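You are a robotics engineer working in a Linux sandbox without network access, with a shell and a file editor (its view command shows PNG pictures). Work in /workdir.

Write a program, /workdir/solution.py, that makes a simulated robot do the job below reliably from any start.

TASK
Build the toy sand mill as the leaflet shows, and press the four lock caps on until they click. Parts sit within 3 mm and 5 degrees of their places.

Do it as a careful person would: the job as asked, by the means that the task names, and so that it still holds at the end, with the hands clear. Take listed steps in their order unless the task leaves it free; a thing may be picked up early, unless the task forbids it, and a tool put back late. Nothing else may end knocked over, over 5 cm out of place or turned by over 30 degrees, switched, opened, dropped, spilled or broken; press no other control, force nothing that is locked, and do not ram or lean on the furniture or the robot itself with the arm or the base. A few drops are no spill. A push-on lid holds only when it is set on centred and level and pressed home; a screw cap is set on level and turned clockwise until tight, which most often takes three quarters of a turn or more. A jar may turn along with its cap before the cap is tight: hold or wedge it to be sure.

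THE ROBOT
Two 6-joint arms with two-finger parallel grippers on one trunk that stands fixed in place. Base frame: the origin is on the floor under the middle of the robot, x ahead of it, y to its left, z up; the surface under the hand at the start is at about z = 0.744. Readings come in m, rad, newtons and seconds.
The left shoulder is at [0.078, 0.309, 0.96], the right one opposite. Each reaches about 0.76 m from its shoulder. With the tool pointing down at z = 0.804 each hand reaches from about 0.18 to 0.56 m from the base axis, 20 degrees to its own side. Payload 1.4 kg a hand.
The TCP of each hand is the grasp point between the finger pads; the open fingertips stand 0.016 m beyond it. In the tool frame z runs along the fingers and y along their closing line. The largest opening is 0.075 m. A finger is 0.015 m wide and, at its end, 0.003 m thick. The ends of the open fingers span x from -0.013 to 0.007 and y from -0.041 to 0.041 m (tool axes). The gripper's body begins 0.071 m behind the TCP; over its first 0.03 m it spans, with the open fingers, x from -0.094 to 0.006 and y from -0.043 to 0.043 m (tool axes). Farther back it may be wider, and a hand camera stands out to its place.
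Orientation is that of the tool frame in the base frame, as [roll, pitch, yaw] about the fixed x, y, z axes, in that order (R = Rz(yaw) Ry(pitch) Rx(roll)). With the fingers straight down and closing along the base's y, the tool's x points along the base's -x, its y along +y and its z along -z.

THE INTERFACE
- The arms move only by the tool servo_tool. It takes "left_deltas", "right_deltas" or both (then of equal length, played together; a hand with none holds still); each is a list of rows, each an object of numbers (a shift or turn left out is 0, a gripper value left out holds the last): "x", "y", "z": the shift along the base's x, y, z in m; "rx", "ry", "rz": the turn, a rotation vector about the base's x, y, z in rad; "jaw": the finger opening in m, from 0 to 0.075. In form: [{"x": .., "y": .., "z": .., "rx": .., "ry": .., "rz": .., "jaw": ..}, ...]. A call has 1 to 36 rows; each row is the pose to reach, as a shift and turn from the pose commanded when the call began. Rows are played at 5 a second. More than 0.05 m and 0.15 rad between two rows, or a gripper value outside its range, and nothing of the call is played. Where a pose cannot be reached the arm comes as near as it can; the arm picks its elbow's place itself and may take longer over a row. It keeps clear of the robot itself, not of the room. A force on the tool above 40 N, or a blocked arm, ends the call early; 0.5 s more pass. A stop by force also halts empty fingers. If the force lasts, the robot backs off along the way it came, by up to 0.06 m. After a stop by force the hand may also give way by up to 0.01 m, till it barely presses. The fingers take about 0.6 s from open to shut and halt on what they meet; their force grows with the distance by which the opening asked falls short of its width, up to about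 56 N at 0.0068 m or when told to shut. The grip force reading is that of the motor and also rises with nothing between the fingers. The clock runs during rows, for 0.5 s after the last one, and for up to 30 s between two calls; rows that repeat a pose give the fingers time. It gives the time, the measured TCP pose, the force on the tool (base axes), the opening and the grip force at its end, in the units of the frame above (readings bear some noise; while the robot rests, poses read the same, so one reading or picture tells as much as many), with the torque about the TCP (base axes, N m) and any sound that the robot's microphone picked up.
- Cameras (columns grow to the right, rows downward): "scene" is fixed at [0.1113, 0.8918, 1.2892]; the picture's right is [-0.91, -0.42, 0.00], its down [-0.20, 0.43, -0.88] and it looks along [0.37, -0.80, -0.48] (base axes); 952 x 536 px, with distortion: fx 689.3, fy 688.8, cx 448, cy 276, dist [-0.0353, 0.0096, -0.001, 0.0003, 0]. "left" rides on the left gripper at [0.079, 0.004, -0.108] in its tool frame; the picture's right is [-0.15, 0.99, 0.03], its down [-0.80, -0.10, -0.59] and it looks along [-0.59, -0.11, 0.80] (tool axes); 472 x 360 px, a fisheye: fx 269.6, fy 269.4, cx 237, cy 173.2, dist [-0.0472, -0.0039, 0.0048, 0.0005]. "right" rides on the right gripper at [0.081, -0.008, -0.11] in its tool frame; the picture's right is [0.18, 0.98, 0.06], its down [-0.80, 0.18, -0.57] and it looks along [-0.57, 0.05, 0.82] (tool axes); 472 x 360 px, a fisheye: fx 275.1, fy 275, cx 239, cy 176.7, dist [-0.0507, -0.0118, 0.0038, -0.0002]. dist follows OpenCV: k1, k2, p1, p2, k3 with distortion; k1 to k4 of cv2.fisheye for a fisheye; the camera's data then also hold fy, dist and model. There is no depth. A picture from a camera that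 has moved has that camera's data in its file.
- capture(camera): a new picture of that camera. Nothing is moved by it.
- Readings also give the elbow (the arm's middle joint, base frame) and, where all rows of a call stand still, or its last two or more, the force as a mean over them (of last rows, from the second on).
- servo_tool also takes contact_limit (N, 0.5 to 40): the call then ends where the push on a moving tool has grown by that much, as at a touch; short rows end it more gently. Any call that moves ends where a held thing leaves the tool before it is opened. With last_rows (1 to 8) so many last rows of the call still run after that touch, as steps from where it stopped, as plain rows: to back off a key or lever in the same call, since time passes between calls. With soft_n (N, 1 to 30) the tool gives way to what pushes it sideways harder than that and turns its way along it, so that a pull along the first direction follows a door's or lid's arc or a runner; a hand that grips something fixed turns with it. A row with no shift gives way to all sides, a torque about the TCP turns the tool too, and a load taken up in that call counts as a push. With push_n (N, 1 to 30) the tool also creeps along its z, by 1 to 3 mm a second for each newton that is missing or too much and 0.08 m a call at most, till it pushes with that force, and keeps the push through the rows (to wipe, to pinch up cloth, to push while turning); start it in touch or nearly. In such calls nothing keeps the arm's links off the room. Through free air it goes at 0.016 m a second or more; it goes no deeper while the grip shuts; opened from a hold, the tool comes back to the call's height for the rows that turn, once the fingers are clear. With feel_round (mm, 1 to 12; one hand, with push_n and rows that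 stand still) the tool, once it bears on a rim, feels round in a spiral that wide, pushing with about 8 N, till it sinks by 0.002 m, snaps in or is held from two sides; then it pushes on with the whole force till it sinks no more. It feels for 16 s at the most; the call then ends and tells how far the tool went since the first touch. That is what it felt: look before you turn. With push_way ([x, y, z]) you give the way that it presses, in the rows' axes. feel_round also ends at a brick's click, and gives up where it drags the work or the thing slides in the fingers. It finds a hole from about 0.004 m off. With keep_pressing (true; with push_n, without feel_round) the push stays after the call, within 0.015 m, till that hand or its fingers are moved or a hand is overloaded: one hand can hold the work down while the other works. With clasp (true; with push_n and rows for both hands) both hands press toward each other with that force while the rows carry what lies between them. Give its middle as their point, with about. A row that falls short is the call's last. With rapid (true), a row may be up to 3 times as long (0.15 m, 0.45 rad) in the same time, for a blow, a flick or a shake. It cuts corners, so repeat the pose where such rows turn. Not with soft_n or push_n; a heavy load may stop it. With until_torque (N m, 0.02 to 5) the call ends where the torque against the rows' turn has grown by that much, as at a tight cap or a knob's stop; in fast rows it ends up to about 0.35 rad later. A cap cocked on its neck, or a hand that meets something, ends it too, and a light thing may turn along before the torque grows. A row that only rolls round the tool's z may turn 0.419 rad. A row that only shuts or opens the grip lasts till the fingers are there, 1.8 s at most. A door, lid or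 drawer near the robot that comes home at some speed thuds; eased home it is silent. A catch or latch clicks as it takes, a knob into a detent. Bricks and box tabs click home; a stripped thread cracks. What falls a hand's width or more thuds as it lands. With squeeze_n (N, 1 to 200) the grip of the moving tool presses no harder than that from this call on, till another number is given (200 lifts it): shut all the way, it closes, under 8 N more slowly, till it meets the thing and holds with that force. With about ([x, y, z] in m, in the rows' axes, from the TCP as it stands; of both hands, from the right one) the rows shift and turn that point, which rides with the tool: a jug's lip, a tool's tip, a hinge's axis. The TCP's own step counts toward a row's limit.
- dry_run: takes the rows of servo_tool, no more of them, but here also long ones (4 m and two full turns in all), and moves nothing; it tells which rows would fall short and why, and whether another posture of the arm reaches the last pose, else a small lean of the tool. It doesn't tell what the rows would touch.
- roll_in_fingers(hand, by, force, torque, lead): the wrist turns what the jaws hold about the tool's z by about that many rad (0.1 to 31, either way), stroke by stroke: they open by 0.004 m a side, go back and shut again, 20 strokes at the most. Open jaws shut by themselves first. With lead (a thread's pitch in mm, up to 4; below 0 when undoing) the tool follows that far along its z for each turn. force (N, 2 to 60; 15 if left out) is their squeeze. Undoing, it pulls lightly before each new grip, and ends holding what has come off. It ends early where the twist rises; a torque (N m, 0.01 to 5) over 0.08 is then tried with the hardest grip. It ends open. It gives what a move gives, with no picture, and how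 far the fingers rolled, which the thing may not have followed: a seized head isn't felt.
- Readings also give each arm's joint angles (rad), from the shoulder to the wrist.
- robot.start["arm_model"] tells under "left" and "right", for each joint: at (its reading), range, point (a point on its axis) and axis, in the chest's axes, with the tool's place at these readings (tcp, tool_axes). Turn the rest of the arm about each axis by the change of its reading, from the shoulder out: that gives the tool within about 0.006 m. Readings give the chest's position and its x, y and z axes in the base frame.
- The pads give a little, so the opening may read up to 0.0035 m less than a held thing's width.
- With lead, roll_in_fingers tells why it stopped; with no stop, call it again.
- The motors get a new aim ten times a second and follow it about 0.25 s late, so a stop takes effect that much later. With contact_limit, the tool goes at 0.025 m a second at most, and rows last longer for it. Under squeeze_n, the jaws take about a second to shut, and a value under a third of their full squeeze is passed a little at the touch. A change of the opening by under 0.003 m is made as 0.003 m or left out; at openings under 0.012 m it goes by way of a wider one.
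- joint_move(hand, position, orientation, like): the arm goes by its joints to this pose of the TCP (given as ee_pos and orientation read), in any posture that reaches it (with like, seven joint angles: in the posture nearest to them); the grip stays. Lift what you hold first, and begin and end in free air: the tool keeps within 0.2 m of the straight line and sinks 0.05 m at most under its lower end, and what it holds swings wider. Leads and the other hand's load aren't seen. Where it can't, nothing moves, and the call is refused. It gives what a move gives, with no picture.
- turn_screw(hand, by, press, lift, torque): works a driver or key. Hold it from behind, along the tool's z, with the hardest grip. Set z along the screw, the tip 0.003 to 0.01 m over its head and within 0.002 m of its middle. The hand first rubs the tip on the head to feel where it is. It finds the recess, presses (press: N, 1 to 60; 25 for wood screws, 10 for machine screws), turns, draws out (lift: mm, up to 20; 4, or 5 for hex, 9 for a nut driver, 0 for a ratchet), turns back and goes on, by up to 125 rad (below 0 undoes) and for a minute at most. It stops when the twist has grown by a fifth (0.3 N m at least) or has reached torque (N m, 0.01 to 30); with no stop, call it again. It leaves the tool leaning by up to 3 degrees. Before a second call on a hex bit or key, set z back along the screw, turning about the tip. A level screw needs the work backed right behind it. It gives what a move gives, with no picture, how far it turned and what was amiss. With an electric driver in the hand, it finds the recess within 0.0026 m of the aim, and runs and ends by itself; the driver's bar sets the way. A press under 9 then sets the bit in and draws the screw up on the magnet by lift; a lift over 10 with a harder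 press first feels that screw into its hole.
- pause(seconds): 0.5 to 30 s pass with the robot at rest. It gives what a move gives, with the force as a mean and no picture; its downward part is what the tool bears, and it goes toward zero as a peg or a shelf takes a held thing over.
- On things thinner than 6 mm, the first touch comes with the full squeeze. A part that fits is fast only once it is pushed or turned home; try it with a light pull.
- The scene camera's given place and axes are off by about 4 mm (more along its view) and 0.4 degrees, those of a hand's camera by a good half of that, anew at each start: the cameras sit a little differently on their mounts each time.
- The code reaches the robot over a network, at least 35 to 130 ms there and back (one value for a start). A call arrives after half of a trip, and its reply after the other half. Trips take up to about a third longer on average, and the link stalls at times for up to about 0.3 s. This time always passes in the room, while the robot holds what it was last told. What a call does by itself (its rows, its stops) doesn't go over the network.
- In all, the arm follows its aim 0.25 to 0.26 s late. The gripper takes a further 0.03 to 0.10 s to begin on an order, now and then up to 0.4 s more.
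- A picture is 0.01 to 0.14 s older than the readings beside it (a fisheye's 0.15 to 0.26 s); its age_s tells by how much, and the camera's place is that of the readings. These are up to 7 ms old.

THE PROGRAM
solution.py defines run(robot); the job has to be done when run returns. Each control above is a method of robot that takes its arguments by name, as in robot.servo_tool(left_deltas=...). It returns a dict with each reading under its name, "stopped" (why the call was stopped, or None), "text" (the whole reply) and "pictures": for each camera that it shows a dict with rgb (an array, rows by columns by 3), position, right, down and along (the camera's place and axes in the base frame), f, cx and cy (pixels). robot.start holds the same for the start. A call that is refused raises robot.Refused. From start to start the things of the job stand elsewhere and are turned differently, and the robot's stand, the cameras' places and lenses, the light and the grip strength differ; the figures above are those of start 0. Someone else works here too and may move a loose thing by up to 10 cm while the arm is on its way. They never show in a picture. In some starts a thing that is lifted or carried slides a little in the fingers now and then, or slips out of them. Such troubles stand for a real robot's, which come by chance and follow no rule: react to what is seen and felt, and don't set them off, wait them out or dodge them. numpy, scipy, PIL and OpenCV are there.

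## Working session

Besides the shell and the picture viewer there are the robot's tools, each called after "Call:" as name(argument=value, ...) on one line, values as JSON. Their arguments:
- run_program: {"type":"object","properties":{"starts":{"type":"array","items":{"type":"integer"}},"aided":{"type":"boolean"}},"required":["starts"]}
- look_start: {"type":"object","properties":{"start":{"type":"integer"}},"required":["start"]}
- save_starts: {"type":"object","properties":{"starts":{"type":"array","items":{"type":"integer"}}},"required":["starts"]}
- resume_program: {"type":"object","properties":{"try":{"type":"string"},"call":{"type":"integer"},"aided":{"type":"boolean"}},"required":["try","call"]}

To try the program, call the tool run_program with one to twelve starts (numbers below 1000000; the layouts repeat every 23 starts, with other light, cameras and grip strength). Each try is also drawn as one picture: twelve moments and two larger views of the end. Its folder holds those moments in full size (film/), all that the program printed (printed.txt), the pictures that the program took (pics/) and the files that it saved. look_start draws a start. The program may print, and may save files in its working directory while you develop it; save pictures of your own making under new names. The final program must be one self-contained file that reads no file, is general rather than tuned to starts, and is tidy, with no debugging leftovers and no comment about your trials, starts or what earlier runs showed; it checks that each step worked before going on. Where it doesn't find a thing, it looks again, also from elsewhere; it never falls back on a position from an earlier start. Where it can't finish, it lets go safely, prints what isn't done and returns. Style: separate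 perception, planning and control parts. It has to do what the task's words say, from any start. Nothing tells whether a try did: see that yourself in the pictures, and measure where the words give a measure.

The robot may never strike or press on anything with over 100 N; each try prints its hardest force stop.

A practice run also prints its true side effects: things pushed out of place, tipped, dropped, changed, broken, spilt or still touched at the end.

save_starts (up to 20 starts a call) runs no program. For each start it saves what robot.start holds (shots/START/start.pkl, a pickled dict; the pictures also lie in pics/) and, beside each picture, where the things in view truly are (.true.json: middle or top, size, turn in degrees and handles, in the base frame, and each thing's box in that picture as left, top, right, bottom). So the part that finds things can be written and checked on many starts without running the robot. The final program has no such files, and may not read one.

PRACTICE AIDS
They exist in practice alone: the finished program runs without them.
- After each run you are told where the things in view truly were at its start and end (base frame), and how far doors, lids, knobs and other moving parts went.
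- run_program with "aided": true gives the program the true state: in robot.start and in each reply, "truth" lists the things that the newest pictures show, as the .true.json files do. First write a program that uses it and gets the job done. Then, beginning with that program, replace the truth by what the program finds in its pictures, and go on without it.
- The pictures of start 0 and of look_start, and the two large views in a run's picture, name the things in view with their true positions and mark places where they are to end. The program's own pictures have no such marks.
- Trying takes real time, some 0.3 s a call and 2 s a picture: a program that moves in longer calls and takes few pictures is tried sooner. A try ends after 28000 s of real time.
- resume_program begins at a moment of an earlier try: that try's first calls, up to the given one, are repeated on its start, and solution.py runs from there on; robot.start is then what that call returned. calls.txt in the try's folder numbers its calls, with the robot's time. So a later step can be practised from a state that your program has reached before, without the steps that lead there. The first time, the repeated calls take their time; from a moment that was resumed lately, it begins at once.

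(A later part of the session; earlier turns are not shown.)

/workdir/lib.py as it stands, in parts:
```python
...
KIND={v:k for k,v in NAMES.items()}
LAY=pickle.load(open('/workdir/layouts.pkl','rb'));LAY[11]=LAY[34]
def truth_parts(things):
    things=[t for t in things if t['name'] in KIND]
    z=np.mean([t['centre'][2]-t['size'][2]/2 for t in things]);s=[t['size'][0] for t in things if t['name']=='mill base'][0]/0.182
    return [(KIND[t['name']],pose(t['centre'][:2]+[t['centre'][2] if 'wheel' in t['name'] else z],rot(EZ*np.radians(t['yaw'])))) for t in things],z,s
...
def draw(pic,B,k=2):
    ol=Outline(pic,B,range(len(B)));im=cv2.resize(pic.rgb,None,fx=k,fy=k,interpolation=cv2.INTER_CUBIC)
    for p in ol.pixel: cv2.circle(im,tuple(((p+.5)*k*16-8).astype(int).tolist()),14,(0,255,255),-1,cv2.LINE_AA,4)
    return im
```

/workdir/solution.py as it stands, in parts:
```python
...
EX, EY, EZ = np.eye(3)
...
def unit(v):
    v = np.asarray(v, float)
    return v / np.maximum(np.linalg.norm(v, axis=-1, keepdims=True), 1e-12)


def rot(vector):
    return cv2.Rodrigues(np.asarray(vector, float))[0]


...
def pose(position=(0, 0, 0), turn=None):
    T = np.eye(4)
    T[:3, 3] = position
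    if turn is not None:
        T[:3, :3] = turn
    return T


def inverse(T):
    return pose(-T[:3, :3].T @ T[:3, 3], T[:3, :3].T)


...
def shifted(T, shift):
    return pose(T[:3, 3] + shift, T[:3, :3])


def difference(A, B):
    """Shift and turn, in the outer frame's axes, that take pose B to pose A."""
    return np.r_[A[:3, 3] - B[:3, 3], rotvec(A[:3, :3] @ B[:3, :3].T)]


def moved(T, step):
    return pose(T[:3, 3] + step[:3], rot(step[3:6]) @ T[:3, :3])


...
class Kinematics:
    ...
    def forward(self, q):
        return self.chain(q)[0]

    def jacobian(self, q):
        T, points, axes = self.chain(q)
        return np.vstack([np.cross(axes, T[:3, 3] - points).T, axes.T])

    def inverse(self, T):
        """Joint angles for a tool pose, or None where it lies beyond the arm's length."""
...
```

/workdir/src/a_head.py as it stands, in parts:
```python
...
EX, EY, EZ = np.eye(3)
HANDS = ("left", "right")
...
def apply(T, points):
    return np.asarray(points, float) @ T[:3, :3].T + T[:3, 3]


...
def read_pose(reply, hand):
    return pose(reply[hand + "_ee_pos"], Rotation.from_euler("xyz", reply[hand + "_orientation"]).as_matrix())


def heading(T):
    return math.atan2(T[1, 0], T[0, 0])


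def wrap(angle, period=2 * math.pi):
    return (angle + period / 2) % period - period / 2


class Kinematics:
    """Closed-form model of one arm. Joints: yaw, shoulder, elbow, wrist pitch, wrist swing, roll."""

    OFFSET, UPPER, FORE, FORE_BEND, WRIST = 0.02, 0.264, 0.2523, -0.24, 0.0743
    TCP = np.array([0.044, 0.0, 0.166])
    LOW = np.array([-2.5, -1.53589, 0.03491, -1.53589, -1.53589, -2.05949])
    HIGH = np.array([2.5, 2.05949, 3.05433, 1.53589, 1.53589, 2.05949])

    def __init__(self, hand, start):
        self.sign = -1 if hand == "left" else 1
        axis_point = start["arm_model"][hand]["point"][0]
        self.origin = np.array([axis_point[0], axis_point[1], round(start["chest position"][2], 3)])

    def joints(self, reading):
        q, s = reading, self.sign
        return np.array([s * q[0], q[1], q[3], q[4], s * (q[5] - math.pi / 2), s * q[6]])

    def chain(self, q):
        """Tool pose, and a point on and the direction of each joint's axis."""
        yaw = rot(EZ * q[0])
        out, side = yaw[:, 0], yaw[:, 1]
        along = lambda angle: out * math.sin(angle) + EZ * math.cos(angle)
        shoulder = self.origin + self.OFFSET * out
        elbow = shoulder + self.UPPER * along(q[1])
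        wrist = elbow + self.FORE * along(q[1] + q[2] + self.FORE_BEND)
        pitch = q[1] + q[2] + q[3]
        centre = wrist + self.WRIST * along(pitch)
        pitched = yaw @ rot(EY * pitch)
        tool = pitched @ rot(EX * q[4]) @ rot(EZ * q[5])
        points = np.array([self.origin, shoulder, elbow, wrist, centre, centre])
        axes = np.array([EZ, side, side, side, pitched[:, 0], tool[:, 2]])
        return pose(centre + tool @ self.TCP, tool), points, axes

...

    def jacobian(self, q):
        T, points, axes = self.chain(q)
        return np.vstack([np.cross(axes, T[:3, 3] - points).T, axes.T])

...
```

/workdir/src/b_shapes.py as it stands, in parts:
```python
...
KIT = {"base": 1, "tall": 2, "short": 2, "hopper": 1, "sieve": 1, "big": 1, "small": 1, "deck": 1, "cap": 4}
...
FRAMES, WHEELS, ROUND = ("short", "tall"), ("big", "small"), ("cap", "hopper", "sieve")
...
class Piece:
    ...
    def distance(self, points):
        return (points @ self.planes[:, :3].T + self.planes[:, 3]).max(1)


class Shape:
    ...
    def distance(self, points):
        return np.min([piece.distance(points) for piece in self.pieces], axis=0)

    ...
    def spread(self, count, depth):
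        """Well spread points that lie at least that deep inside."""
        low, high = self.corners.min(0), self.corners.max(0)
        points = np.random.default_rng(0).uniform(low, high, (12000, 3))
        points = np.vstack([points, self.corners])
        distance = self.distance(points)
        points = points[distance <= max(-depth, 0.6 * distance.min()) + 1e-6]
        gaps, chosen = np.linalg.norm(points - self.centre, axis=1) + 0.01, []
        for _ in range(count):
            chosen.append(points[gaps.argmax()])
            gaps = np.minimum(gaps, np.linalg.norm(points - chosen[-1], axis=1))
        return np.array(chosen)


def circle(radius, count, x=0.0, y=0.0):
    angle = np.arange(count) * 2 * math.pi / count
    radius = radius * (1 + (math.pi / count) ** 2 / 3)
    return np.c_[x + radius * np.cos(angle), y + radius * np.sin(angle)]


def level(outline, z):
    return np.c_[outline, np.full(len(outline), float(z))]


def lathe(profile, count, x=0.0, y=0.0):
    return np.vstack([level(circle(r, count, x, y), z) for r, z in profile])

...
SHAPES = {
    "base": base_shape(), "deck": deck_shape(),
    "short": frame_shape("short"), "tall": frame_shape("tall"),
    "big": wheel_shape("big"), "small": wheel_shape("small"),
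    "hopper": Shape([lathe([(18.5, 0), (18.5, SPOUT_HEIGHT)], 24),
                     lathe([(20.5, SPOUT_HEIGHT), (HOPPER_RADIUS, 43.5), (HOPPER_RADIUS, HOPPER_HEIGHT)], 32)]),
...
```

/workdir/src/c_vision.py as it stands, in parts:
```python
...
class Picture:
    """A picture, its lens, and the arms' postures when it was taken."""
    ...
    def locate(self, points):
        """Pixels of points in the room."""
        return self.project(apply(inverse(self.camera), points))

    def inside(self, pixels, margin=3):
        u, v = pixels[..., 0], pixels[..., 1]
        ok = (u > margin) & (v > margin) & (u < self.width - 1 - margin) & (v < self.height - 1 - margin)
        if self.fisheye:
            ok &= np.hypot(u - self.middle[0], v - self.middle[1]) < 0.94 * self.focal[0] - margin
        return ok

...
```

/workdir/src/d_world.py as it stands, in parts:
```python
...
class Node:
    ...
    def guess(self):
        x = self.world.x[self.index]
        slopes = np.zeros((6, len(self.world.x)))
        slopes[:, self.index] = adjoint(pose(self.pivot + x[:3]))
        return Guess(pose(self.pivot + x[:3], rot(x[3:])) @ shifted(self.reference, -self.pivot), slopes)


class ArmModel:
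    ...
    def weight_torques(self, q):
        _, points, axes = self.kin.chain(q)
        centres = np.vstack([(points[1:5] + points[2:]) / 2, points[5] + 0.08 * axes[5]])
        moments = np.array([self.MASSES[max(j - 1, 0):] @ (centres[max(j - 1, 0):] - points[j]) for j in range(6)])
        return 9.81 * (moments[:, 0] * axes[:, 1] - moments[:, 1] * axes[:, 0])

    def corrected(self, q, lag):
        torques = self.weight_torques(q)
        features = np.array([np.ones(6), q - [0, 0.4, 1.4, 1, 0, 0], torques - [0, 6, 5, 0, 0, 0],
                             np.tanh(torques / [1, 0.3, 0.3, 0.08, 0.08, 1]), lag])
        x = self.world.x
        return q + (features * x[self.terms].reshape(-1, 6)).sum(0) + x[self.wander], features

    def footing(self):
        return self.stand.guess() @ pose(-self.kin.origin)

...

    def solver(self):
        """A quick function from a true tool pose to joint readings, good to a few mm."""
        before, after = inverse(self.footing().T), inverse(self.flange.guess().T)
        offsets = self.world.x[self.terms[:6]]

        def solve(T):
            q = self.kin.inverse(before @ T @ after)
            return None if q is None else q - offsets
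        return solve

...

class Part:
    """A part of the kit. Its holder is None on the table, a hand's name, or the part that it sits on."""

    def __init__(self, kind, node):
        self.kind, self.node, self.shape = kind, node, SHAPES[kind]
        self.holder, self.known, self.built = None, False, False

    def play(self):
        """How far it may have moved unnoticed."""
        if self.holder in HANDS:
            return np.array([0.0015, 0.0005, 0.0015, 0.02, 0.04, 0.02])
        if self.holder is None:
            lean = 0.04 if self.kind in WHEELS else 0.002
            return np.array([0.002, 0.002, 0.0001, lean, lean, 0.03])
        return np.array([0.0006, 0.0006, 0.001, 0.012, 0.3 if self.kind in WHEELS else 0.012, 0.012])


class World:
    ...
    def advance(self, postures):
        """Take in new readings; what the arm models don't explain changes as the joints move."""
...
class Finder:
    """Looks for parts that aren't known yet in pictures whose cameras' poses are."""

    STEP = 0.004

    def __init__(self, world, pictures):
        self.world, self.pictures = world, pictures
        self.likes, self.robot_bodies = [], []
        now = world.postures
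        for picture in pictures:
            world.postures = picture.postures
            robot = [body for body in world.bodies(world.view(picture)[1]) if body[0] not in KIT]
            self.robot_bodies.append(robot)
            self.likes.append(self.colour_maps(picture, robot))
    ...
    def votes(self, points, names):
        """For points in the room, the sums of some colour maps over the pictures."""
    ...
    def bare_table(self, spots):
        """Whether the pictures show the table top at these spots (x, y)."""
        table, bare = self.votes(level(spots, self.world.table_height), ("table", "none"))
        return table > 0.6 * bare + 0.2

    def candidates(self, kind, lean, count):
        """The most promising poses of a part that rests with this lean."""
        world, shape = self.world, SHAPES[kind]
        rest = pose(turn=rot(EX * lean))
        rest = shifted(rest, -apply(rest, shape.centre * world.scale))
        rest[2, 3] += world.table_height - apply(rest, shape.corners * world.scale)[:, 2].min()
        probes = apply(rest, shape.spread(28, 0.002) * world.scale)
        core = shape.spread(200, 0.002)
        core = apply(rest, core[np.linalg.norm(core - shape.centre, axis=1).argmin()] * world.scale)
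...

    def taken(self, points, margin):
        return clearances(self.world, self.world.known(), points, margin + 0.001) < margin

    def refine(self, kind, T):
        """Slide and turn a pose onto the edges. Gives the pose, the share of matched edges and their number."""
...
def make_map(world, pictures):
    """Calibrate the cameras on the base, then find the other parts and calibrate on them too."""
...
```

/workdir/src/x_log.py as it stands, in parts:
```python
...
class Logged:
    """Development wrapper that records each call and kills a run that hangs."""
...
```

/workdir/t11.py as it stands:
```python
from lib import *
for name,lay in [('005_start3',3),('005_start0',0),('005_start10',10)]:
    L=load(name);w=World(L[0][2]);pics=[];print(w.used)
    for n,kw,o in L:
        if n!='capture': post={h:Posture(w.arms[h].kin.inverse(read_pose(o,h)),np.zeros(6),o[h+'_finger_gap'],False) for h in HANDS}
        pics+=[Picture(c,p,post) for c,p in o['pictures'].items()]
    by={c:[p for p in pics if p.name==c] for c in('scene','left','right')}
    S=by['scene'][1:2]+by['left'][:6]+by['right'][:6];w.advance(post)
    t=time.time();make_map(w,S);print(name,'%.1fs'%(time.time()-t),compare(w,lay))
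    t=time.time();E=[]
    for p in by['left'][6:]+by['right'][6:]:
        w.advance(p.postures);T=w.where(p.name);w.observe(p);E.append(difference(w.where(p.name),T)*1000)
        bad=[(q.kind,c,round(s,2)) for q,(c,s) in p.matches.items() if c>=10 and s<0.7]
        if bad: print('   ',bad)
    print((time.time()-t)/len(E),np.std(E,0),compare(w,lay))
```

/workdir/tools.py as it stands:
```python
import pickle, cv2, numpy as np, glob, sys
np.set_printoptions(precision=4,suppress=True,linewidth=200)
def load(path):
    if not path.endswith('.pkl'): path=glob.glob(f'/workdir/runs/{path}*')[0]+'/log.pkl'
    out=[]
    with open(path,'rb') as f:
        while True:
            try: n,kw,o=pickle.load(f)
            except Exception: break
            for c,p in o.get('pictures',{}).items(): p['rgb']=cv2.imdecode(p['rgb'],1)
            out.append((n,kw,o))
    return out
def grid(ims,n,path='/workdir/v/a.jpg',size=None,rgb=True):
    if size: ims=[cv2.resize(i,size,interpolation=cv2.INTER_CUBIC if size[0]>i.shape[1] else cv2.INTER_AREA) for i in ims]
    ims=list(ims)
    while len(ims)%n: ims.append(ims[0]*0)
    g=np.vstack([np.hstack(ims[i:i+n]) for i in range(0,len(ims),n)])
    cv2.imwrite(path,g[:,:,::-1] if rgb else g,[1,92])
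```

```bash
cd /workdir && cat > src/e3.py <<'E'
np.set_printoptions(precision=1,suppress=True,linewidth=200)
DOWN=np.array([[-1,0,0],[0,1,0],[0,0,-1.]])
def tool(p,yaw,tilt): return pose(p,rot(EZ*yaw)@rot(-EY*tilt)@DOWN)
KEYS=('x','y','z','rx','ry','rz')
class A:
    def __init__(s,robot,h,w):
        s.r=robot;s.h=h;s.m=w.arms[h];s.k=s.m.kin;s.read(robot.start);s.cmd=s.T.copy()
    def read(s,o):
        s.o=o;s.T=read_pose(o,s.h);s.q=s.k.inverse(s.T)
    def hold(s,q): return (np.array([7,6,8,11,12,14])+np.array([0,2.1,2.1,7,7,0])*np.abs(s.m.weight_torques(q)))*1e-3
    def play(s,Ts,jaw=None,tag='',**kw):
        rows=[dict(zip(KEYS,map(float,difference(T,s.cmd)))) for T in Ts]
        if jaw is not None:
            for r in rows:r['jaw']=jaw
        t=s.o['time'];o=s.r.servo_tool(**{s.h+'_deltas':rows},**kw);s.read(o);s.cmd=Ts[-1]
        if tag: s.say(tag+' %.1fs'%(o['time']-t))
        return o
    def say(s,tag):
        o=s.o;print(tag,s.T[:3,3]*1000,'err',difference(s.T,s.cmd)*1000,'dq',(s.q-s.k.inverse(s.cmd,True))*1000,o[s.h+'_force'],o.get(s.h+'_mean force'),o[s.h+'_moment'],o['stopped'],{k:v for k,v in o.items() if not k.startswith(('left','right','chest')) and k not in('stopped','text','time','truth','pictures','wall')})
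    def go(s,T,step=0.03,hold=1,**kw):
        d=difference(T,s.cmd);n=max(1,int(np.ceil(max(np.linalg.norm(d[:3])/step,np.linalg.norm(d[3:])/0.12))))
        return s.play([moved(s.cmd,d*min(1,(i+1)/n)) for i in range(n+hold)],**kw)
    def fine(s,T,step=0.004,**kw):
        q=s.k.inverse(T);d=q-s.q;n=max(2,int(np.ceil(np.linalg.norm(T[:3,3]-s.T[:3,3])/step)));q0=s.q
        s.play([s.k.forward(q0+d*i/n+np.sign(d)*s.hold(q)) for i in range(n+1)],**kw)
def run(robot):
    robot=Logged(robot);w=World(robot.start);a=A(robot,'right',w);rng=np.random.default_rng(0)
    H=tool([0.40,-0.47,0.86],-0.4,0.35)
    a.go(H,jaw=0.0,tag='hover')
    for i in range(60):
        d=unit(rng.normal(size=3))*rng.choice([0.002,0.005,0.01,0.02,0.03]);d+=0.2*(H[:3,3]-a.T[:3,3])
        a.fine(moved(pose(a.T[:3,3],H[:3,:3]),np.r_[d,rng.normal(size=3)*0.01]),step=[0.002,0.005][i%2])
    a.go(H,tag='hover')
    a.fine(shifted(H,[0,0,-0.06]),tag='low')
    low=a.T.copy()
    a.go(shifted(a.cmd,[0,0,-0.10]),step=0.004,contact_limit=6,tag='contact');a.cmd=a.T.copy();touch=a.T.copy()
    a.go(a.cmd,hold=3,tag='hold')
    a.fine(low,tag='lift');a.fine(shifted(low,[0.02,0,0]),tag='x+');a.fine(low,tag='x-')
    def sync():
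        t=a.o['time'];o=robot.joint_move(hand='right',position=list(map(float,low[:3,3])),orientation=list(map(float,Rotation.from_matrix(low[:3,:3]).as_euler('xyz'))));a.read(o);a.cmd=low.copy();a.say('joint_move %.1f %.1f'%(o['time']-t,o['wall']))
        a.fine(shifted(low,[0.02,0,0]),tag='x+');a.fine(low,tag='x-')
    sync()
    a.fine(touch,tag='touch');q=a.q.copy();J=a.k.jacobian(q)[:3];K=np.array([80,80,80,10,10,10.])
    for F in (3,6,10,15,20,25,30,35,40):
        dq=J.T@[0,0,-F]/K
        o=a.go(a.k.forward(q+dq),step=0.005,hold=3,tag='F%d'%F)
        if o['stopped']: a.cmd=a.T.copy();break
    a.go(a.cmd,hold=3,tag='hold');a.go(low,step=0.01,tag='lift');sync()
    a.fine(touch,tag='touch')
    o=a.go(a.cmd,hold=20,push_n=20,push_way=[0,0,-1],tag='push');print(o['text'])
    a.go(a.cmd,hold=3,tag='hold');a.go(low,step=0.01,tag='lift');sync()
E
cat > mk.sh <<'E'
#!/bin/bash
# mk.sh dev-tail : builds a dev solution
cat $(ls src/[a-h]_*.py | grep -v dev) src/x_log.py "$@" > solution.py && python3 -m py_compile solution.py
E
chmod +x mk.sh; ./mk.sh src/e3.py
```

```text
(no output)
```

Call:
run_program(starts=[0], aided=true)

```text
start 0: the program ran to its end; ended at 192 s after 93 calls; force stops 0; side effects: none; picture: runs/007_start0/film.png
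truly, at the start (base frame, m): mill base middle [0.445, 0.115, 0.756], turned 86.0 degrees; short side frame middle [0.636, 0.216, 0.778], turned -39.0 degrees; short side frame middle [0.557, 0.429, 0.778], turned -177.0 degrees; big paddle wheel middle [0.702, -0.279, 0.778], turned 176.0 degrees; tall side frame middle [0.481, 0.292, 0.793], turned -94.0 degrees; tall side frame middle [0.552, 0.32, 0.793], turned -105.0 degrees; small paddle wheel middle [0.325, 0.208, 0.769], turned 13.0 degrees; top deck middle [0.515, -0.144, 0.755], turned -50.0 degrees; sand hopper middle [0.347, 0.348, 0.771], turned 26.0 degrees; hopper sieve middle [0.485, -0.26, 0.755], turned -42.0 degrees; lock cap middle [0.365, -0.206, 0.752], turned 38.0 degrees; lock cap middle [0.385, -0.132, 0.752], turned -153.0 degrees; lock cap middle [0.603, -0.322, 0.752], turned 87.0 degrees; lock cap middle [0.347, 0.054, 0.752], turned 90.0 degrees
truly, at the end (base frame, m): mill base middle [0.445, 0.115, 0.756], turned 86.0 degrees; short side frame middle [0.636, 0.216, 0.778], turned -39.0 degrees; short side frame middle [0.557, 0.429, 0.778], turned -177.0 degrees; big paddle wheel middle [0.702, -0.279, 0.778], turned 176.0 degrees; tall side frame middle [0.481, 0.292, 0.793], turned -94.0 degrees; tall side frame middle [0.552, 0.32, 0.793], turned -105.0 degrees; small paddle wheel middle [0.325, 0.208, 0.769], turned 13.0 degrees; top deck middle [0.515, -0.144, 0.755], turned -50.0 degrees; sand hopper middle [0.347, 0.348, 0.771], turned 26.0 degrees; hopper sieve middle [0.485, -0.26, 0.755], turned -42.0 degrees; lock cap middle [0.365, -0.206, 0.752], turned 38.0 degrees; lock cap middle [0.385, -0.132, 0.752], turned -153.0 degrees; lock cap middle [0.603, -0.322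, 0.752], turned 87.0 degrees; lock cap middle [0.347, 0.054, 0.752], turned 90.0 degrees
   5.8 -13.1  18.3  43.3   2. ] dq [ 4.1 29.3 11.3  6.3  3.5  1. ] [-0.2, -0.1, -1.2] None [0.0, 0.0, 0.0] None {}
x+ 2.5s [ 415.3 -470.1  795.5] err [ -2.1  -2.1   3.1   0.4 -17.5   9.5] dq [-11.2 -20.3  21.3 -16.6 -14.  -17.1] [-4.2, 0.5, 1.4] None [0.03, -0.05, 0.08] None {}
x- 1.8s [ 395.6 -467.7  795.6] err [ -1.6   3.1  -7.3   6.7  33.6 -10.9] dq [ 10.5  29.8 -17.3  20.1  15.9  17. ] [3.9, -0.9, -1.1] None [0.01, 0.02, -0.05] None {}
touch 2.7s [ 396.5 -468.8  759.3] err [  5.4  -1.6  11.3 -16.1  -5.7 -11.3] dq [  8.7 -24.3 -18.1  29.6  17.5  15.3] [-0.4, 0.6, 3.7] None [0.03, 0.06, -0.06] None {}
push 4.8s [ 396.5 -468.7  758.1] err [  5.4  -1.5  10.1 -14.3  -6.4 -10.7] dq [  8.1 -21.  -17.2  25.6  15.3  14.7] [-6.6, 3.3, 20.7] [-5.35, 2.98, 19.49] [0.02, 0.11, -0.03] None {}
time: 183.9
left_ee_pos: [0.2802, 0.4316, 0.9552]
left_orientation: [3.136, -0.021, -3.126]
left_force: [0.2, 0.3, -0.7]
left_mean force: [-0.13, -0.05, -0.09]
left_moment: [0.01, 0.04, -0.01]
left_finger_gap: 0.075
left_grip_force: 0.0
left_joint angles: [-0.456, 0.11, 0.0, 1.813, 1.236, 1.585, -0.442]
left_elbow: [0.1039, 0.3209, 1.2219]
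right_ee_pos: [0.3965, -0.4687, 0.7581]
right_orientation: [-3.14, 0.328, 2.74]
right_force: [-6.6, 3.3, 20.7]
right_mean force: [-5.35, 2.98, 19.49]
right_moment: [0.02, 0.11, -0.03]
right_finger_gap: 0.0
right_grip_force: 39.7
right_joint angles: [-0.466, 0.581, 0.0, 2.03, 0.202, 1.552, -0.061]
right_elbow: [0.207, -0.374, 1.1811]
right joints allow a turn about the tool's z of: [2.094, -2.094]
chest position: [-0.0005, 0.0002, 0.96]
chest axes: [[1.0, 0.0, 0.0004], [0.0, 1.0, -0.0004], [-0.0004, 0.0004, 1.0]]
hold 1.4s [ 396.5 -468.7  758.1] err [  5.4  -1.5  10.1 -14.3  -6.4 -10.7] dq [  8.1 -21.  -17.2  25.6  15.3  14.7] [-6.2, 4.7, 21.1] [-6.03, 3.36, 21.14] [0.0, 0.1, -0.04] None {}
lift 1.9s [ 395.7 -468.   768. ] err [ -1.7   1.5 -30.    2.2   9.9  -0.7] dq [  2.8  75.9  28.4 -94.5   3.5   2.4] [0.9, -0.6, -1.7] None [0.0, -0.02, -0.03] None {}
joint_move 0.8 0.4 [ 393.  -466.4  785.9] err [ -4.4   3.1 -12.1   4.5  15.5  -0.7] dq [  3.6  23.8  20.3 -28.3   4.1   3.1] [-0.1, 1.0, -2.5] None [0.0, -0.06, 0.01] None {}
x+ 2.2s [ 416.6 -469.8  796.2] err [ -0.8  -1.8   3.8   1.5 -14.8  10.5] dq [ -9.  -16.7  11.4  -7.3 -13.5 -16. ] [-2.9, 1.0, 1.3] None [0.01, -0.05, 0.04] None {}
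x- 1.7s [ 396.2 -467.4  795.2] err [-1.   3.4 -7.7  8.3 32.9 -6.3] dq [ 10.9  32.1 -19.   19.7  12.8  13.7] [3.0, -1.0, -1.1] None [0.01, 0.04, -0.01] None {}
```

```bash
cd /workdir && head -24 runs/007_start0/printed.txt | cut -c1-260
```

```text
hover 2.4s [ 401.3 -470.4  869.1] err [  1.3  -0.4   9.1 -15.2  -5.4 -17. ] dq [  6.6 -18.5 -11.7  18.4  18.7  18.2] [1.1, -0.6, 1.1] None [0.0, 0.06, -0.06] None {}
hover 1.0s [ 392.8 -469.2  845.3] err [ -7.2   0.8 -14.7   9.   25.5   6.9] dq [ -5.6  22.3  29.  -24.3  -0.8 -12.9] [-0.2, -0.8, -1.7] None [-0.03, -0.02, 0.02] None {}
low 3.2s [ 397.4 -469.5  798. ] err [  3.5  -4.   10.   -3.4 -17.4   8.1] dq [ -7.9 -20.5 -14.8  18.4  -9.6 -13.6] [1.2, -1.1, 2.3] None [0.05, 0.03, 0.06] None {}
contact 3.2s [ 399.3 -470.   759.6] err [  5.4  -4.5  71.6  -2.5 -20.    8.7] dq [  -7.7 -213.1  -17.1  211.4  -11.7  -13.4] [-0.6, -0.1, 4.9] None [-0.01, 0.06, -0.03] stopped in row 14 (right hand): the force on the tool changed by as much as was asked; the 
hold 1.4s [ 399.3 -470.   759.6] err [0. 0. 0. 0. 0. 0.] dq [0. 0. 0. 0. 0. 0.] [-1.2, 1.2, 4.7] [-0.69, 0.95, 4.83] [-0.02, 0.01, -0.02] None {}
lift 2.8s [ 395.4 -470.1  794.9] err [ -5.9   7.3 -15.4  29.8  24.   -5. ] dq [  3.4  31.7  18.8 -15.8 -11.8  13.3] [-0.1, 0.6, -2.3] None [0.0, -0.05, -0.02] None {}
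x+ 1.9s [ 414.2 -468.4  795. ] err [ -3.2  -0.4   2.6   0.1 -15.3   8.1] dq [ -7.8 -23.1  28.2 -18.7 -11.3 -13. ] [-3.2, 0.6, 0.8] None [-0.03, -0.08, 0.06] None {}
x- 1.8s [ 395.8 -467.5  795.1] err [-1.4  3.3 -7.8  5.1 37.5 -6.9] dq [ 12.5  33.1 -20.6  23.   18.2  14.2] [3.1, -2.0, -0.9] None [0.01, 0.03, -0.05] None {}
joint_move 0.7 0.9 [ 396.2 -467.7  794.7] err [-1.2  1.8 -3.3  1.1 14.7  3.4] dq [ 5.5 11.  -3.6  6.3  6.   0.2] [0.9, 0.4, -0.8] None [0.01, 0.02, 0.0] None {}
x+ 2.0s [ 416.  -470.3  796.5] err [ -1.4  -2.3   4.1  -2.4 -16.3   7.5] dq [ -9.4 -20.4  16.7 -12.   -9.9 -14.5] [-4.7, 1.1, -0.1] None [0.03, -0.04, 0.04] None {}
x- 1.8s [ 395.6 -468.1  795.4] err [-1.6  2.7 -7.5  4.2 37.9 -7.3] dq [ 11.2  32.6 -21.4  24.2  18.8  13. ] [3.1, -1.5, -0.2] None [0.0, 0.07, -0.06] None {}
touch 2.7s [ 396.8 -468.6  759.4] err [  5.2  -2.5  11.4 -24.3  -2.4  15.2] dq [  9.6 -24.1 -19.   30.3  17.8 -11.8] [0.6, 0.8, 3.1] None [-0.05, 0.07, 0.04] None {}
F3 1.6s [ 396.8 -468.5  759.5] err [  7.8  -3.8   6.8 -14.3 -28.7   2.1] dq [  0.2 -13.8  -7.8 -10.4  -0.6  -1.8] [-0.1, -0.1, 4.5] [-0.01, -0.55, 3.64] [0.05, 0.07, 0.02] None {}
F6 1.7s [ 396.5 -468.4  759.3] err [ 15.4  -7.7  13.  -27.8 -55.5   2.1] dq [  0.1 -26.3 -16.5 -19.2  -0.6  -1.9] [0.6, 0.6, 4.4] [0.44, -0.01, 4.32] [-0.02, -0.03, -0.01] None {}
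F10 1.8s [ 396.4 -467.8  758.8] err [ 26.  -12.4  20.6 -46.4 -92.9   4.2] dq [  1.4 -43.2 -26.3 -34.4  -0.8  -2.6] [1.8, -0.9, 7.5] [0.89, -0.61, 7.2] [0.01, 0.02, -0.01] None {}
F15 1.9s [ 395.5 -467.8  758.3] err [  38.7  -19.2   29.4  -69.6 -138.9    2.3] dq [  0.5 -65.2 -37.7 -52.4  -0.4  -1.8] [1.4, -0.5, 11.1] [0.56, -0.6, 11.64] [0.01, -0.01, 0.0] None {}
F20 2.0s [ 395.1 -467.2  757.7] err [  52.2  -25.6   37.3  -92.5 -185.     4.4] dq [  1.4 -86.3 -50.  -70.4  -0.7  -2.9] [0.9, 0.0, 18.0] [1.14, -0.17, 16.72] [-0.02, -0.01, -0.02] None {}
F25 1.9s [ 393.1 -466.2  756.7] err [  64.3  -31.6   44.  -111.2 -225.2    2.9] dq [   0.9 -106.8  -62.7  -81.7   -1.7   -1.8] [-0.3, -0.6, 23.1] [-0.57, -0.26, 22.76] [0.03, -0.04, 0.0] None {}
F30 2.0s [ 390.4 -464.6  753.5] err [  75.8  -37.1   47.6 -130.3 -262.     3.1] dq [   1.8 -121.7  -73.2  -97.7   -0.8   -1.1] [0.6, -0.1, 25.7] [0.36, -0.46, 25.89] [-0.02, -0.07, 0.02] None {}
F35 1.9s [ 388.7 -464.1  751.6] err [  88.5  -43.8   51.6 -152.5 -305.1    1.2] dq [   1.2 -140.4  -82.9 -117.7   -0.2   -0.1] [1.4, -0.7, 27.6] [1.31, -0.81, 28.95] [-0.03, -0.02, 0.0] None {}
F40 2.0s [ 388.2 -464.   751.1] err [ 102.4  -51.    56.2 -175.1 -350.1    1.3] dq [   0.9 -160.9  -97.1 -133.5   -0.1   -0.5] [0.6, -1.0, 33.4] [0.58, -0.48, 33.59] [-0.03, -0.03, -0.02] None {}
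hold 1.4s [ 388.2 -464.   751.1] err [ 102.4  -51.    56.2 -175.1 -350.1    1.3] dq [   0.9 -160.9  -97.1 -133.5   -0.1   -0.5] [1.6, -1.5, 34.3] [0.63, -1.1, 33.88] [-0.03, -0.08, 0.03] None {}
lift 4.1s [ 387.5 -463.7  784.2] err [ -9.9   5.8 -13.8  18.7  44.2   2. ] dq [ 3.5 30.4 13.   4.5  3.4  0.4] [0.0, 0.4, -2.1] None [-0.01, -0.01, -0.01] None {}
joint_move 0.8 0.7 [ 388.  -463.7  784.9] err [ -9.4   5.8 -13.1  18.3  43.3   2. ] dq [ 4.1 29.3 11.3  6.3  3.5  1. ] [-0.2, -0.1, -1.2] None [0.0, 0.0, 0.0] None {}
```

```bash
cd /workdir
cat > t14.py <<'E'
from lib import *
L=load('007');st=L[0][2];w=World(st);h='right';K=w.arms[h].kin;cmd=read_pose(st,h);q=K.inverse(cmd)
R=[]
for n,kw,o in L[1:62]:
    rows=[moved(cmd,np.array([r.get(k,0) for k in('x','y','z','rx','ry','rz')])) for r in kw[h+'_deltas']];c0=K.inverse(cmd);cmd=rows[-1]
    q1=K.inverse(read_pose(o,h));c=K.inverse(cmd);R.append((c-q,q1-q,len(rows)-1));q=q1
for j in range(6):
    D=sorted((r[0][j]*1000,r[1][j]*1000,r[2]) for r in R[1:])
    print('joint',j,'(cmd-q0: lag after; * = stuck)');print(' '.join('%.0f:%s'%(a,'*' if abs(b)<1.2 else '%.0f'%(a-b))+('/%d'%n if j in(1,2) else '') for a,b,n in D))
E
python3 t14.py
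```

```text
joint 0 (cmd-q0: lag after; * = stuck)
-94:-7 -89:-10 -65:-13 -62:-9 -52:-8 -49:-10 -45:-9 -44:-6 -42:-8 -39:-12 -37:-12 -35:-11 -25:-9 -25:-9 -24:-8 -22:-12 -22:-8 -19:-11 -19:-10 -19:-10 -16:-10 -15:-8 -13:-11 -13:-10 -12:-9 -12:-6 -12:-7 -11:* -9:-4 -9:* -9:-3 -9:* 9:* 11:5 11:6 13:7 15:11 15:9 16:9 17:7 18:14 19:7 21:7 21:11 23:8 24:9 24:8 25:10 26:7 32:8 35:10 38:8 40:9 48:8 50:11 60:8 69:8 71:10 71:11 80:7
joint 1 (cmd-q0: lag after; * = stuck)
-129:-27/6 -115:-27/17 -81:-32/6 -78:-27/3 -77:-27/8 -75:-28/7 -75:-29/3 -70:-25/8 -69:-32/11 -63:-28/3 -61:-31/6 -57:-32/4 -55:-25/7 -52:-27/2 -50:-25/15 -50:-29/6 -45:-27/6 -45:-27/2 -43:-29/8 -43:-28/3 -43:-31/11 -39:-32/7 -38:-33/2 -37:-34/2 -36:-26/17 -36:-31/2 -36:-28/5 -34:-29/2 -33:-26/2 -31:-29/6 -31:-26/2 -29:*/3 -25:*/6 -25:-27/5 -25:-26/6 23:17/2 24:19/5 24:21/2 28:19/2 34:22/2 35:20/4 37:22/4 38:17/3 40:21/6 40:18/11 41:18/6 42:17/14 51:20/7 54:21/8 57:21/16 59:22/7 61:20/12 66:23/6 70:25/8 77:17/5 77:17/11 79:19/7 93:25/13 112:22/16 140:21/6
joint 2 (cmd-q0: lag after; * = stuck)
-166:-20/7 -139:-25/6 -138:-21/12 -120:-23/6 -115:-19/6 -114:-18/11 -106:-19/11 -101:-27/5 -100:-23/4 -100:-15/5 -89:-28/13 -87:-23/16 -86:-25/5 -82:-20/7 -79:-21/6 -72:-20/11 -71:-24/15 -70:-18/3 -65:-29/8 -53:-21/5 -50:-19/6 -36:-26/2 -29:-23/2 -29:-24/2 -29:-18/7 -26:-15/2 -26:-14/3 -20:*/4 24:16/2 26:16/2 28:12/7 30:16/2 31:14/3 32:20/2 32:11/2 35:16/3 39:16/2 41:21/2 41:10/8 46:15/8 49:18/4 50:17/2 54:14/16 56:16/7 61:18/3 64:19/6 68:20/14 74:13/8 76:20/6 78:14/17 79:15/6 80:14/3 90:17/6 108:15/8 108:17/6 109:13/17 124:20/11 143:13/6 143:19/7 154:18/6
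joint 3 (cmd-q0: lag after; * = stuck)
-143:-18 -134:-19 -130:-23 -125:-23 -97:-13 -87:-20 -85:-13 -82:-19 -78:-20 -63:-20 -63:-22 -52:-17 -46:-19 -43:-20 -40:-19 -39:-14 -39:-20 -36:-12 -36:-10 -35:-21 -32:-16 -31:-20 -27:-15 -25:-15 -24:-17 -23:-17 -23:-14 -22:-12 -21:-17 -20:-11 -16:-13 -16:-10 16:14 17:15 19:7 21:15 21:16 23:17 23:8 24:15 27:17 34:21 35:20 36:14 38:13 48:11 52:10 59:18 63:15 64:18 72:14 75:13 82:21 87:18 89:19 94:18 99:23 103:18 111:24 117:16
joint 4 (cmd-q0: lag after; * = stuck)
-67:-20 -54:-17 -45:-16 -43:-18 -41:-17 -39:-20 -35:-18 -32:-13 -31:-9 -30:-19 -28:-18 -28:-19 -27:-17 -24:-16 -24:-9 -23:-16 -23:-16 -22:-12 -22:-16 -21:-13 -18:-14 -18:-14 -18:-12 -18:-15 -16:-13 -15:-11 -15:-9 -12:-11 13:9 14:12 16:15 17:14 18:13 19:* 19:15 21:17 21:15 22:13 23:16 23:14 24:15 24:16 25:18 25:11 26:20 26:18 27:11 27:17 27:24 30:15 30:16 30:17 31:19 34:20 36:13 37:18 38:16 40:17 46:18 56:22
joint 5 (cmd-q0: lag after; * = stuck)
-94:-10 -76:-14 -71:-16 -59:-18 -55:-19 -54:-13 -52:-13 -50:-20 -48:-19 -47:-14 -46:-13 -44:-19 -44:-11 -44:-17 -42:-21 -40:-13 -38:-17 -36:-18 -34:-10 -33:-14 -31:-15 -27:-17 -25:-13 -23:-18 -23:-11 -21:-11 -20:-14 -20:-14 -20:-12 -19:-10 -18:-10 16:11 19:14 20:13 20:10 22:16 23:12 23:13 25:15 26:16 27:15 29:19 30:16 30:14 32:11 33:12 33:15 34:11 41:14 45:19 46:16 48:16 48:12 64:11 65:16 68:18 70:12 75:17 82:17 89:15
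```

```bash
cd /workdir && cat >> t14.py <<'E'
print()
cmd=read_pose(st,h);q=K.inverse(cmd);R=[]
for n,kw,o in L[1:62]:
    rows=[moved(cmd,np.array([r.get(k,0) for k in('x','y','z','rx','ry','rz')])) for r in kw[h+'_deltas']];cmd=rows[-1]
    q1=K.inverse(read_pose(o,h));c=K.inverse(cmd);R.append((c,q,q1,len(rows)-1));q=q1
for j in range(6):
    D=np.array([(r[2][j],np.sign(r[2][j]-r[1][j]),(r[0][j]-r[2][j])*1000,abs(r[2][j]-r[1][j])*1000,abs(r[2][j]-r[1][j])/r[3]*1000) for r in R[1:] if abs(r[2][j]-r[1][j])>0.003])
    X=np.c_[np.ones(len(D)),D[:,1],D[:,1]*np.exp(-D[:,3]/15),D[:,1]*np.minimum(D[:,4],15)];c=np.linalg.lstsq(X,D[:,2],rcond=None)[0];res=D[:,2]-X@c
    out=[]
    for mode in (0,1):
        best=[]
        for k in np.arange(10,900,2.):
            Y=np.c_[np.sin(k*D[:,0]),np.cos(k*D[:,0])]*(D[:,1:2] if mode else 1);Z=np.c_[X,Y];cc=np.linalg.lstsq(Z,D[:,2],rcond=None)[0];best.append((round(np.std(D[:,2]-Z@cc),2),k))
        out.append(tuple(map(float,min(best))))
    print(j,len(D),c.round(2),'res %.2f'%res.std(),out,'autocorr %.2f %.2f'%(np.corrcoef(res[1:],res[:-1])[0,1],np.corrcoef((res*D[:,1])[1:],(res*D[:,1])[:-1])[0,1]))
E
python3 t14.py | tail -6
```

```text
0 54 [-0.11 10.23 -2.57 -0.17] res 2.06 [(1.88, 428.0), (1.81, 322.0)] autocorr -0.16 0.18
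1 55 [-4.16 24.52  0.34 -0.05] res 2.42 [(2.07, 698.0), (2.08, 666.0)] autocorr 0.19 0.16
2 59 [-2.67 18.59 -1.1   0.04] res 3.26 [(2.97, 10.0), (2.94, 710.0)] autocorr 0.30 -0.04
3 58 [-0.61 11.96  1.58  0.62] res 3.05 [(2.82, 494.0), (2.76, 638.0)] autocorr 0.23 -0.06
4 53 [ 0.74 15.   -1.05  0.39] res 3.11 [(2.99, 108.0), (2.96, 504.0)] autocorr -0.19 0.28
5 60 [-0.04 12.69  0.79  0.3 ] res 2.66 [(2.53, 222.0), (2.46, 220.0)] autocorr 0.10 -0.02
```

```bash
cd /workdir && python3 - <<'E'
from lib import *
import json
names=set()
for l in range(23):
    parts,z,s=truth_parts(LAY[l]);P=np.array([T[:2,3] for k,T in parts])
    oth={}
    for f in glob.glob(f'shots/{l}/pics/*.true.json'):
        d=json.load(open(f));d=d if isinstance(d,list) else d.get('things',d)
        for t in d:
            if t['name'] not in KIND: oth[t['name']]=(t['centre'],t['size'],t['yaw'])
    print(l,len(parts),P.min(0),P.max(0),oth)
E
```

```text
0 14 [ 0.325 -0.322] [0.702 0.429] {}
1 14 [ 0.356 -0.493] [0.713 0.388] {}
2 14 [ 0.304 -0.191] [0.666 0.482] {}
3 14 [ 0.255 -0.335] [0.595 0.503] {}
4 14 [ 0.232 -0.272] [0.616 0.602] {}
5 14 [ 0.341 -0.292] [0.669 0.454] {}
6 14 [ 0.229 -0.354] [0.567 0.439] {'leaflet': ([0.731, 0.15, 0.882], [0.42, 0.193, 0.265], -85.0)}
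7 14 [ 0.273 -0.174] [0.616 0.773] {}
8 14 [ 0.317 -0.37 ] [0.745 0.401] {}
9 14 [ 0.3   -0.264] [0.659 0.579] {}
10 14 [ 0.253 -0.342] [0.645 0.432] {}
11 14 [ 0.297 -0.724] [ 0.816 -0.038] {}
12 14 [ 0.241 -0.276] [0.603 0.386] {}
13 14 [ 0.213 -0.156] [0.564 0.741] {}
14 14 [ 0.344 -0.24 ] [0.668 0.581] {}
15 14 [ 0.369 -0.388] [0.755 0.362] {}
16 14 [ 0.381 -0.337] [0.786 0.387] {}
17 14 [ 0.371 -0.391] [0.759 0.447] {}
18 14 [ 0.302 -0.324] [0.711 0.394] {}
19 14 [ 0.296 -0.326] [0.707 0.372] {}
20 14 [ 0.311 -0.417] [0.692 0.397] {}
21 14 [ 0.264 -0.319] [0.624 0.414] {}
22 14 [ 0.306 -0.431] [0.567 0.468] {}
```

```bash
cd /workdir && python3 - <<'E'
s=open('src/a_head.py').read()
i=s.index("    def joints(self, reading):");j=s.index("    def chain(self, q):")
s=s[:i]+'''    def joints(self, reply):
        """The joint angles that fit both the joint readings and the finer reading of the tool's pose."""
        q, s = reply[self.hand + "_joint angles"], -1 if self.hand == "left" else 1
        q = np.array([s * q[0], q[1], q[3], q[4], s * (q[5] - math.pi / 2), s * q[6]])
        weights = np.array([12, 12, 12, 2, 2, 2])
        J, error = self.jacobian(q) * weights[:, None], difference(read_pose(reply, self.hand), self.forward(q))
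        return q + np.linalg.solve(J.T @ J + np.eye(6), J.T @ (error * weights))

'''+s[j:]
s=s.replace('''        self.sign = -1 if hand == "left" else 1
''','''        self.hand = hand
''')
i=s.index("    def jacobian(self, q):")
s=s[:i]+'''    def jacobian(self, q, point=(0, 0, 0)):
        """Slopes of the shift of a point on the tool, and of the tool's turn."""
        T, points, axes = self.chain(q)
        return np.vstack([np.cross(axes, apply(T, point) - points).T, axes.T])

    def inverse(self, T):
        """Joint angles for one tool pose or a stack of them. Beyond the arm's length the elbow is straight."""
        R = T[..., :3, :3]
        x, y, z = np.moveaxis(T[..., :3, 3] - R @ self.TCP - self.origin, -1, 0)
        yaw = np.arctan2(y, x)
        cos, sin = np.cos(yaw)[..., None], np.sin(yaw)[..., None]
        out, side = cos * R[..., 0, :] + sin * R[..., 1, :], cos * R[..., 1, :] - sin * R[..., 0, :]
        swing, roll = -np.arcsin(np.clip(side[..., 2], -1, 1)), np.arctan2(side[..., 0], side[..., 1])
        pitch = np.arctan2(out[..., 2], R[..., 2, 2]) % (2 * math.pi)
        r, h = np.hypot(x, y) - self.OFFSET - self.WRIST * np.sin(pitch), z - self.WRIST * np.cos(pitch)
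        cos_bend = (r * r + h * h - self.UPPER ** 2 - self.FORE ** 2) / (2 * self.UPPER * self.FORE)
        bend = np.arccos(np.clip(cos_bend, -1, 1))
        shoulder = np.arctan2(r, h) - np.arctan2(self.FORE * np.sin(bend), self.UPPER + self.FORE * np.cos(bend))
        elbow = bend - self.FORE_BEND
        return np.stack([yaw, shoulder, elbow, pitch - shoulder - elbow, swing, roll], -1)

    def slack(self, q):
        """Distance in rad to the nearest joint limit."""
        return np.minimum(q - self.LOW, self.HIGH - q).min(-1)
'''
s=s.replace("LOW = np.array([-2.5, -1.53589, 0.03491, -1.53589, -1.53589, -2.05949])","LOW = np.array([-1.9, -1.0, 0.36, -1.535, -1.535, -2.059])")
s=s.replace("HIGH = np.array([2.5, 2.05949, 3.05433, 1.53589, 1.53589, 2.05949])","HIGH = np.array([1.9, 2.059, 2.9, 1.535, 1.535, 2.059])")
open('src/a_head.py','w').write(s)

s=open('src/d_world.py').read()
i=s.index("    def solver(self):");j=s.index("class Part:")
s=s[:i]+'''    def rough_joints(self, T):
        """Joint readings for one true tool pose or a stack of them, good to a few mm."""
        q = self.kin.inverse(inverse(self.footing().T) @ T @ inverse(self.flange.guess().T))
        return q - self.world.x[self.terms[:6]]

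    def joints_for(self, T, lag=np.zeros(6)):
        q = self.rough_joints(T)
        return 2 * q + self.world.x[self.terms[:6]] - self.corrected(q, lag)[0]


'''+s[j:]
i=s.index("    def candidates(self, kind, lean, count):");j=s.index("    def taken(self, points, margin):")
s=s[:i]+'''    def hot_spots(self, kind, height):
        """Separate places on the table where something of this kind's paint shows at this height."""
        x, y = np.meshgrid(np.arange(0.1, 0.92, 0.008), np.arange(-0.95, 0.95, 0.008))
        spots = level(np.c_[x.ravel(), y.ravel()], height)
        support = self.support(spots, PAINT[kind]).reshape(x.shape)
        support = ndimage.uniform_filter(support, {"base": 13, "deck": 9, "hopper": 4, "sieve": 3}.get(kind, 1)).ravel()
        spots, support = spots[support > -0.6], support[support > -0.6]
        support[self.taken(spots, 0.004) | (self.votes(spots, [PAINT[kind]])[0] < 0.3)] = -9
        radius = SHAPES[kind].radius
        around = self.bare_table((spots[:, None, :2] + circle(radius + 0.012, 12)).reshape(-1, 2))
        support += np.minimum(around.reshape(-1, 12).mean(1) - 0.65, 0) * (2.5 if kind == "deck" else 0.8)
        for _ in range(5):
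            if support.max(initial=-9) < -0.8:
                return
            spot = spots[support.argmax()]
            support[np.linalg.norm(spots - spot, axis=1) < max(0.8 * radius, 0.018)] = -9
            yield spot * [1, 1, 0]

    def candidates(self, kind, lean, count):
        """The most promising poses of a part that rests with this lean."""
        world, shape = self.world, SHAPES[kind]
        rest = pose(turn=rot(EX * lean))
        rest = shifted(rest, -apply(rest, shape.centre * world.scale))
        rest[2, 3] += world.table_height - apply(rest, shape.corners * world.scale)[:, 2].min()
        probes = apply(rest, shape.spread(28, 0.002) * world.scale)
        core = shape.spread(200, 0.002)
        core = apply(rest, core[np.linalg.norm(core - shape.centre, axis=1).argmin()] * world.scale)
        upright = abs(math.sin(lean)) < 0.01
        yaws = [0.0] if kind in ROUND and upright else np.radians(np.arange(0, 180 if upright else 360, 12))
        turned = np.array([probes @ rot(EZ * yaw).T for yaw in yaws])
        grid = level(np.array(list(itertools.product(range(-2, 3), repeat=2))), 0)
        scored = []
        for spot in self.hot_spots(kind, core[2]):
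            spots = np.tile(spot, (len(yaws), 1))
            for step in np.array([0.3, 0.15, 0.06]) * min(shape.radius, 0.055):
                points = spots[:, None, None] + step * grid[:, None] + turned[:, None]
                score = self.support(points.reshape(-1, 3), PAINT[kind]).reshape(points.shape[:3]).mean(2)
                spots = spots + step * grid[(score - 0.001 * (grid ** 2).sum(1)).argmax(1)]
            score = score.max(1)
            peaks = np.flatnonzero(score >= ndimage.maximum_filter1d(score, 5, mode="wrap"))
            scored += [(score[i], spots[i], yaws[i]) for i in peaks[np.argsort(-score[peaks])[:2]] if score[i] > -0.4]
        twists = (0, math.pi / 2) if kind == "deck" else (0,)
        return [pose(spot, rot(EZ * (yaw + twist))) @ rest
                for _, spot, yaw in sorted(scored, key=lambda s: -s[0])[:count] for twist in twists]

'''+s[j:]
s=s.replace("    STEP = 0.004\n\n","")
open('src/d_world.py','w').write(s)

s=open('src/b_shapes.py').read()
s=s.replace('''        return np.array(chosen)

''','''        return np.array(chosen)

    @functools.cached_property
    def skin(self):
        """Points on the surface, about 4 mm apart."""
        points = [self.corners]
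        for piece in self.pieces:
            for triangle in piece.corners[ConvexHull(piece.corners).simplices]:
                n = int(np.linalg.norm(triangle - triangle[[1, 2, 0]], axis=1).max() / 0.004) + 1
                points.append(np.array([(i, j, n - i - j) for i in range(n + 1) for j in range(n + 1 - i)]) @ triangle / n)
        points = np.vstack(points)
        points = points[self.distance(points) > -0.0003]
        return points[np.unique((points / 0.004).round(), axis=0, return_index=True)[1]]

''',1)
open('src/b_shapes.py','w').write(s)
E
python3 t11.py | grep -v '^    '; python3 -c "
from lib import *
t=time.time();print({k:len(SHAPES[k].skin) for k in KIT},time.time()-t)"
```

```text
208
005_start3 6.3s missing [] dz 3.6 ds -0.0044 gauge 8.3mm 1.0020 worst 0.7 mm (tall) yaw 0.5
0.06158340808957122 [0.5215 0.7688 0.3851 2.1143 1.9545 2.8375] missing [] dz 4.9 ds -0.0050 gauge 8.5mm 1.0033 worst 0.8 mm (tall) yaw 0.4
208
005_start0 7.6s missing ['deck'] dz 4.1 ds 0.0006 gauge 1.8mm 0.9987 worst 0.7 mm (big) yaw 0.4
0.061784157752990725 [0.6682 0.8158 0.6041 1.9223 2.1296 2.9684] missing ['deck'] dz 4.8 ds -0.0012 gauge 1.8mm 1.0005 worst 1.0 mm (hopper) yaw 0.8
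208
005_start10 5.3s missing [] dz 3.2 ds 0.0015 gauge 5.7mm 1.0024 worst 0.8 mm (base) yaw 0.4
0.05579977650796213 [0.4132 0.6885 0.4816 1.3346 1.6329 2.7693] missing [] dz 3.5 ds -0.0000 gauge 5.5mm 1.0039 worst 0.9 mm (cap) yaw 0.3
{'base': 3386, 'tall': 1090, 'short': 810, 'hopper': 1122, 'sieve': 559, 'big': 1034, 'small': 802, 'deck': 1595, 'cap': 94} 0.279155969619751
```

```bash
cd /workdir && cat > t12.py <<'E'
from lib import *
name,lay='005_start0',0
L=load(name);w=World(L[0][2]);pics=[]
for n,kw,o in L:
    if n!='capture': post={h:Posture(w.arms[h].kin.inverse(read_pose(o,h)),np.zeros(6),o[h+'_finger_gap'],False) for h in HANDS}
    pics+=[Picture(c,p,post) for c,p in o['pictures'].items()]
by={c:[p for p in pics if p.name==c] for c in('scene','left','right')}
S=by['scene'][1:2]+by['left'][:6]+by['right'][:6];w.advance(post)
make_map(w,S)
f=Finder(w,S)
parts,z,s=truth_parts(LAY[lay]);D=[t for k,t in parts if k=='deck'][0];print(D[:3,3],heading(D))
best=None
for T in f.candidates('deck',0,5):
    T2,sh,m=f.refine('deck',T);print(T[:3,3],heading(T),T2[:3,3],heading(T2),sh,m)
    if np.linalg.norm(T2[:3,3]-D[:3,3])<0.02 and abs(wrap(heading(T2)-heading(D),np.pi))<.3: best=T2
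ims=[]
for p,m in zip(S,f.likes):
    c=p.locate(D[None,:3,3])
    if p.inside(c)[0]:
        im=draw(p,[('deck',inverse(p.camera)@(best if best is not None else D),w.scale)],3)
        ims.append(cv2.getRectSubPix(im,(300,300),tuple(c[0]*3)))
grid(ims[:12],6)
E
python3 t12.py
```

```text
[ 0.515  -0.144   0.7439] -0.8726646259971648
[0.812  0.6095 0.748 ] 0.8377580409572782 [0.7875 0.5883 0.748 ] 0.6946522710835109 0.3860731196828766 47.37659639740403
[0.812  0.6095 0.748 ] 2.408554367752175 [0.7956 0.59   0.748 ] 2.254414007673598 0.33282028643740075 38.39726630505362
[0.8105 0.6085 0.748 ] 0.8377580409572782 [0.7872 0.5882 0.748 ] 0.6935290225637438 0.39502519076891573 46.422845616005205
[0.8105 0.6085 0.748 ] 2.408554367752175 [0.7957 0.5899 0.748 ] 2.2738776251606403 0.334510579056529 39.11296455253295
[0.813 0.611 0.748] 0.8377580409572782 [0.7954 0.5941 0.748 ] 0.6895258686805659 0.31467974878318233 34.72855237118655
[0.813 0.611 0.748] 2.408554367752175 [0.7962 0.5907 0.748 ] 2.249386567246409 0.3248338541814971 37.927764523197396
[0.7888 0.0536 0.748 ] 0.0 [0.7886 0.0563 0.748 ] 0.03958130728643359 0.3666320301570129 75.8643092131798
[0.7888 0.0536 0.748 ] 1.5707963267948966 [0.7845 0.0544 0.748 ] 1.612922022313297 0.3657207137111989 76.73374632651651
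[0.8135 0.0387 0.748 ] 1.2566370614359172 [0.8135 0.0387 0.748 ] 1.2566370614359172 0.31625332815621 64.96452456909168
[0.8135 0.0387 0.748 ] 2.827433388230814 [0.8048 0.0417 0.748 ] 2.8118683587631548 0.264318661902571 53.85482397229238
```

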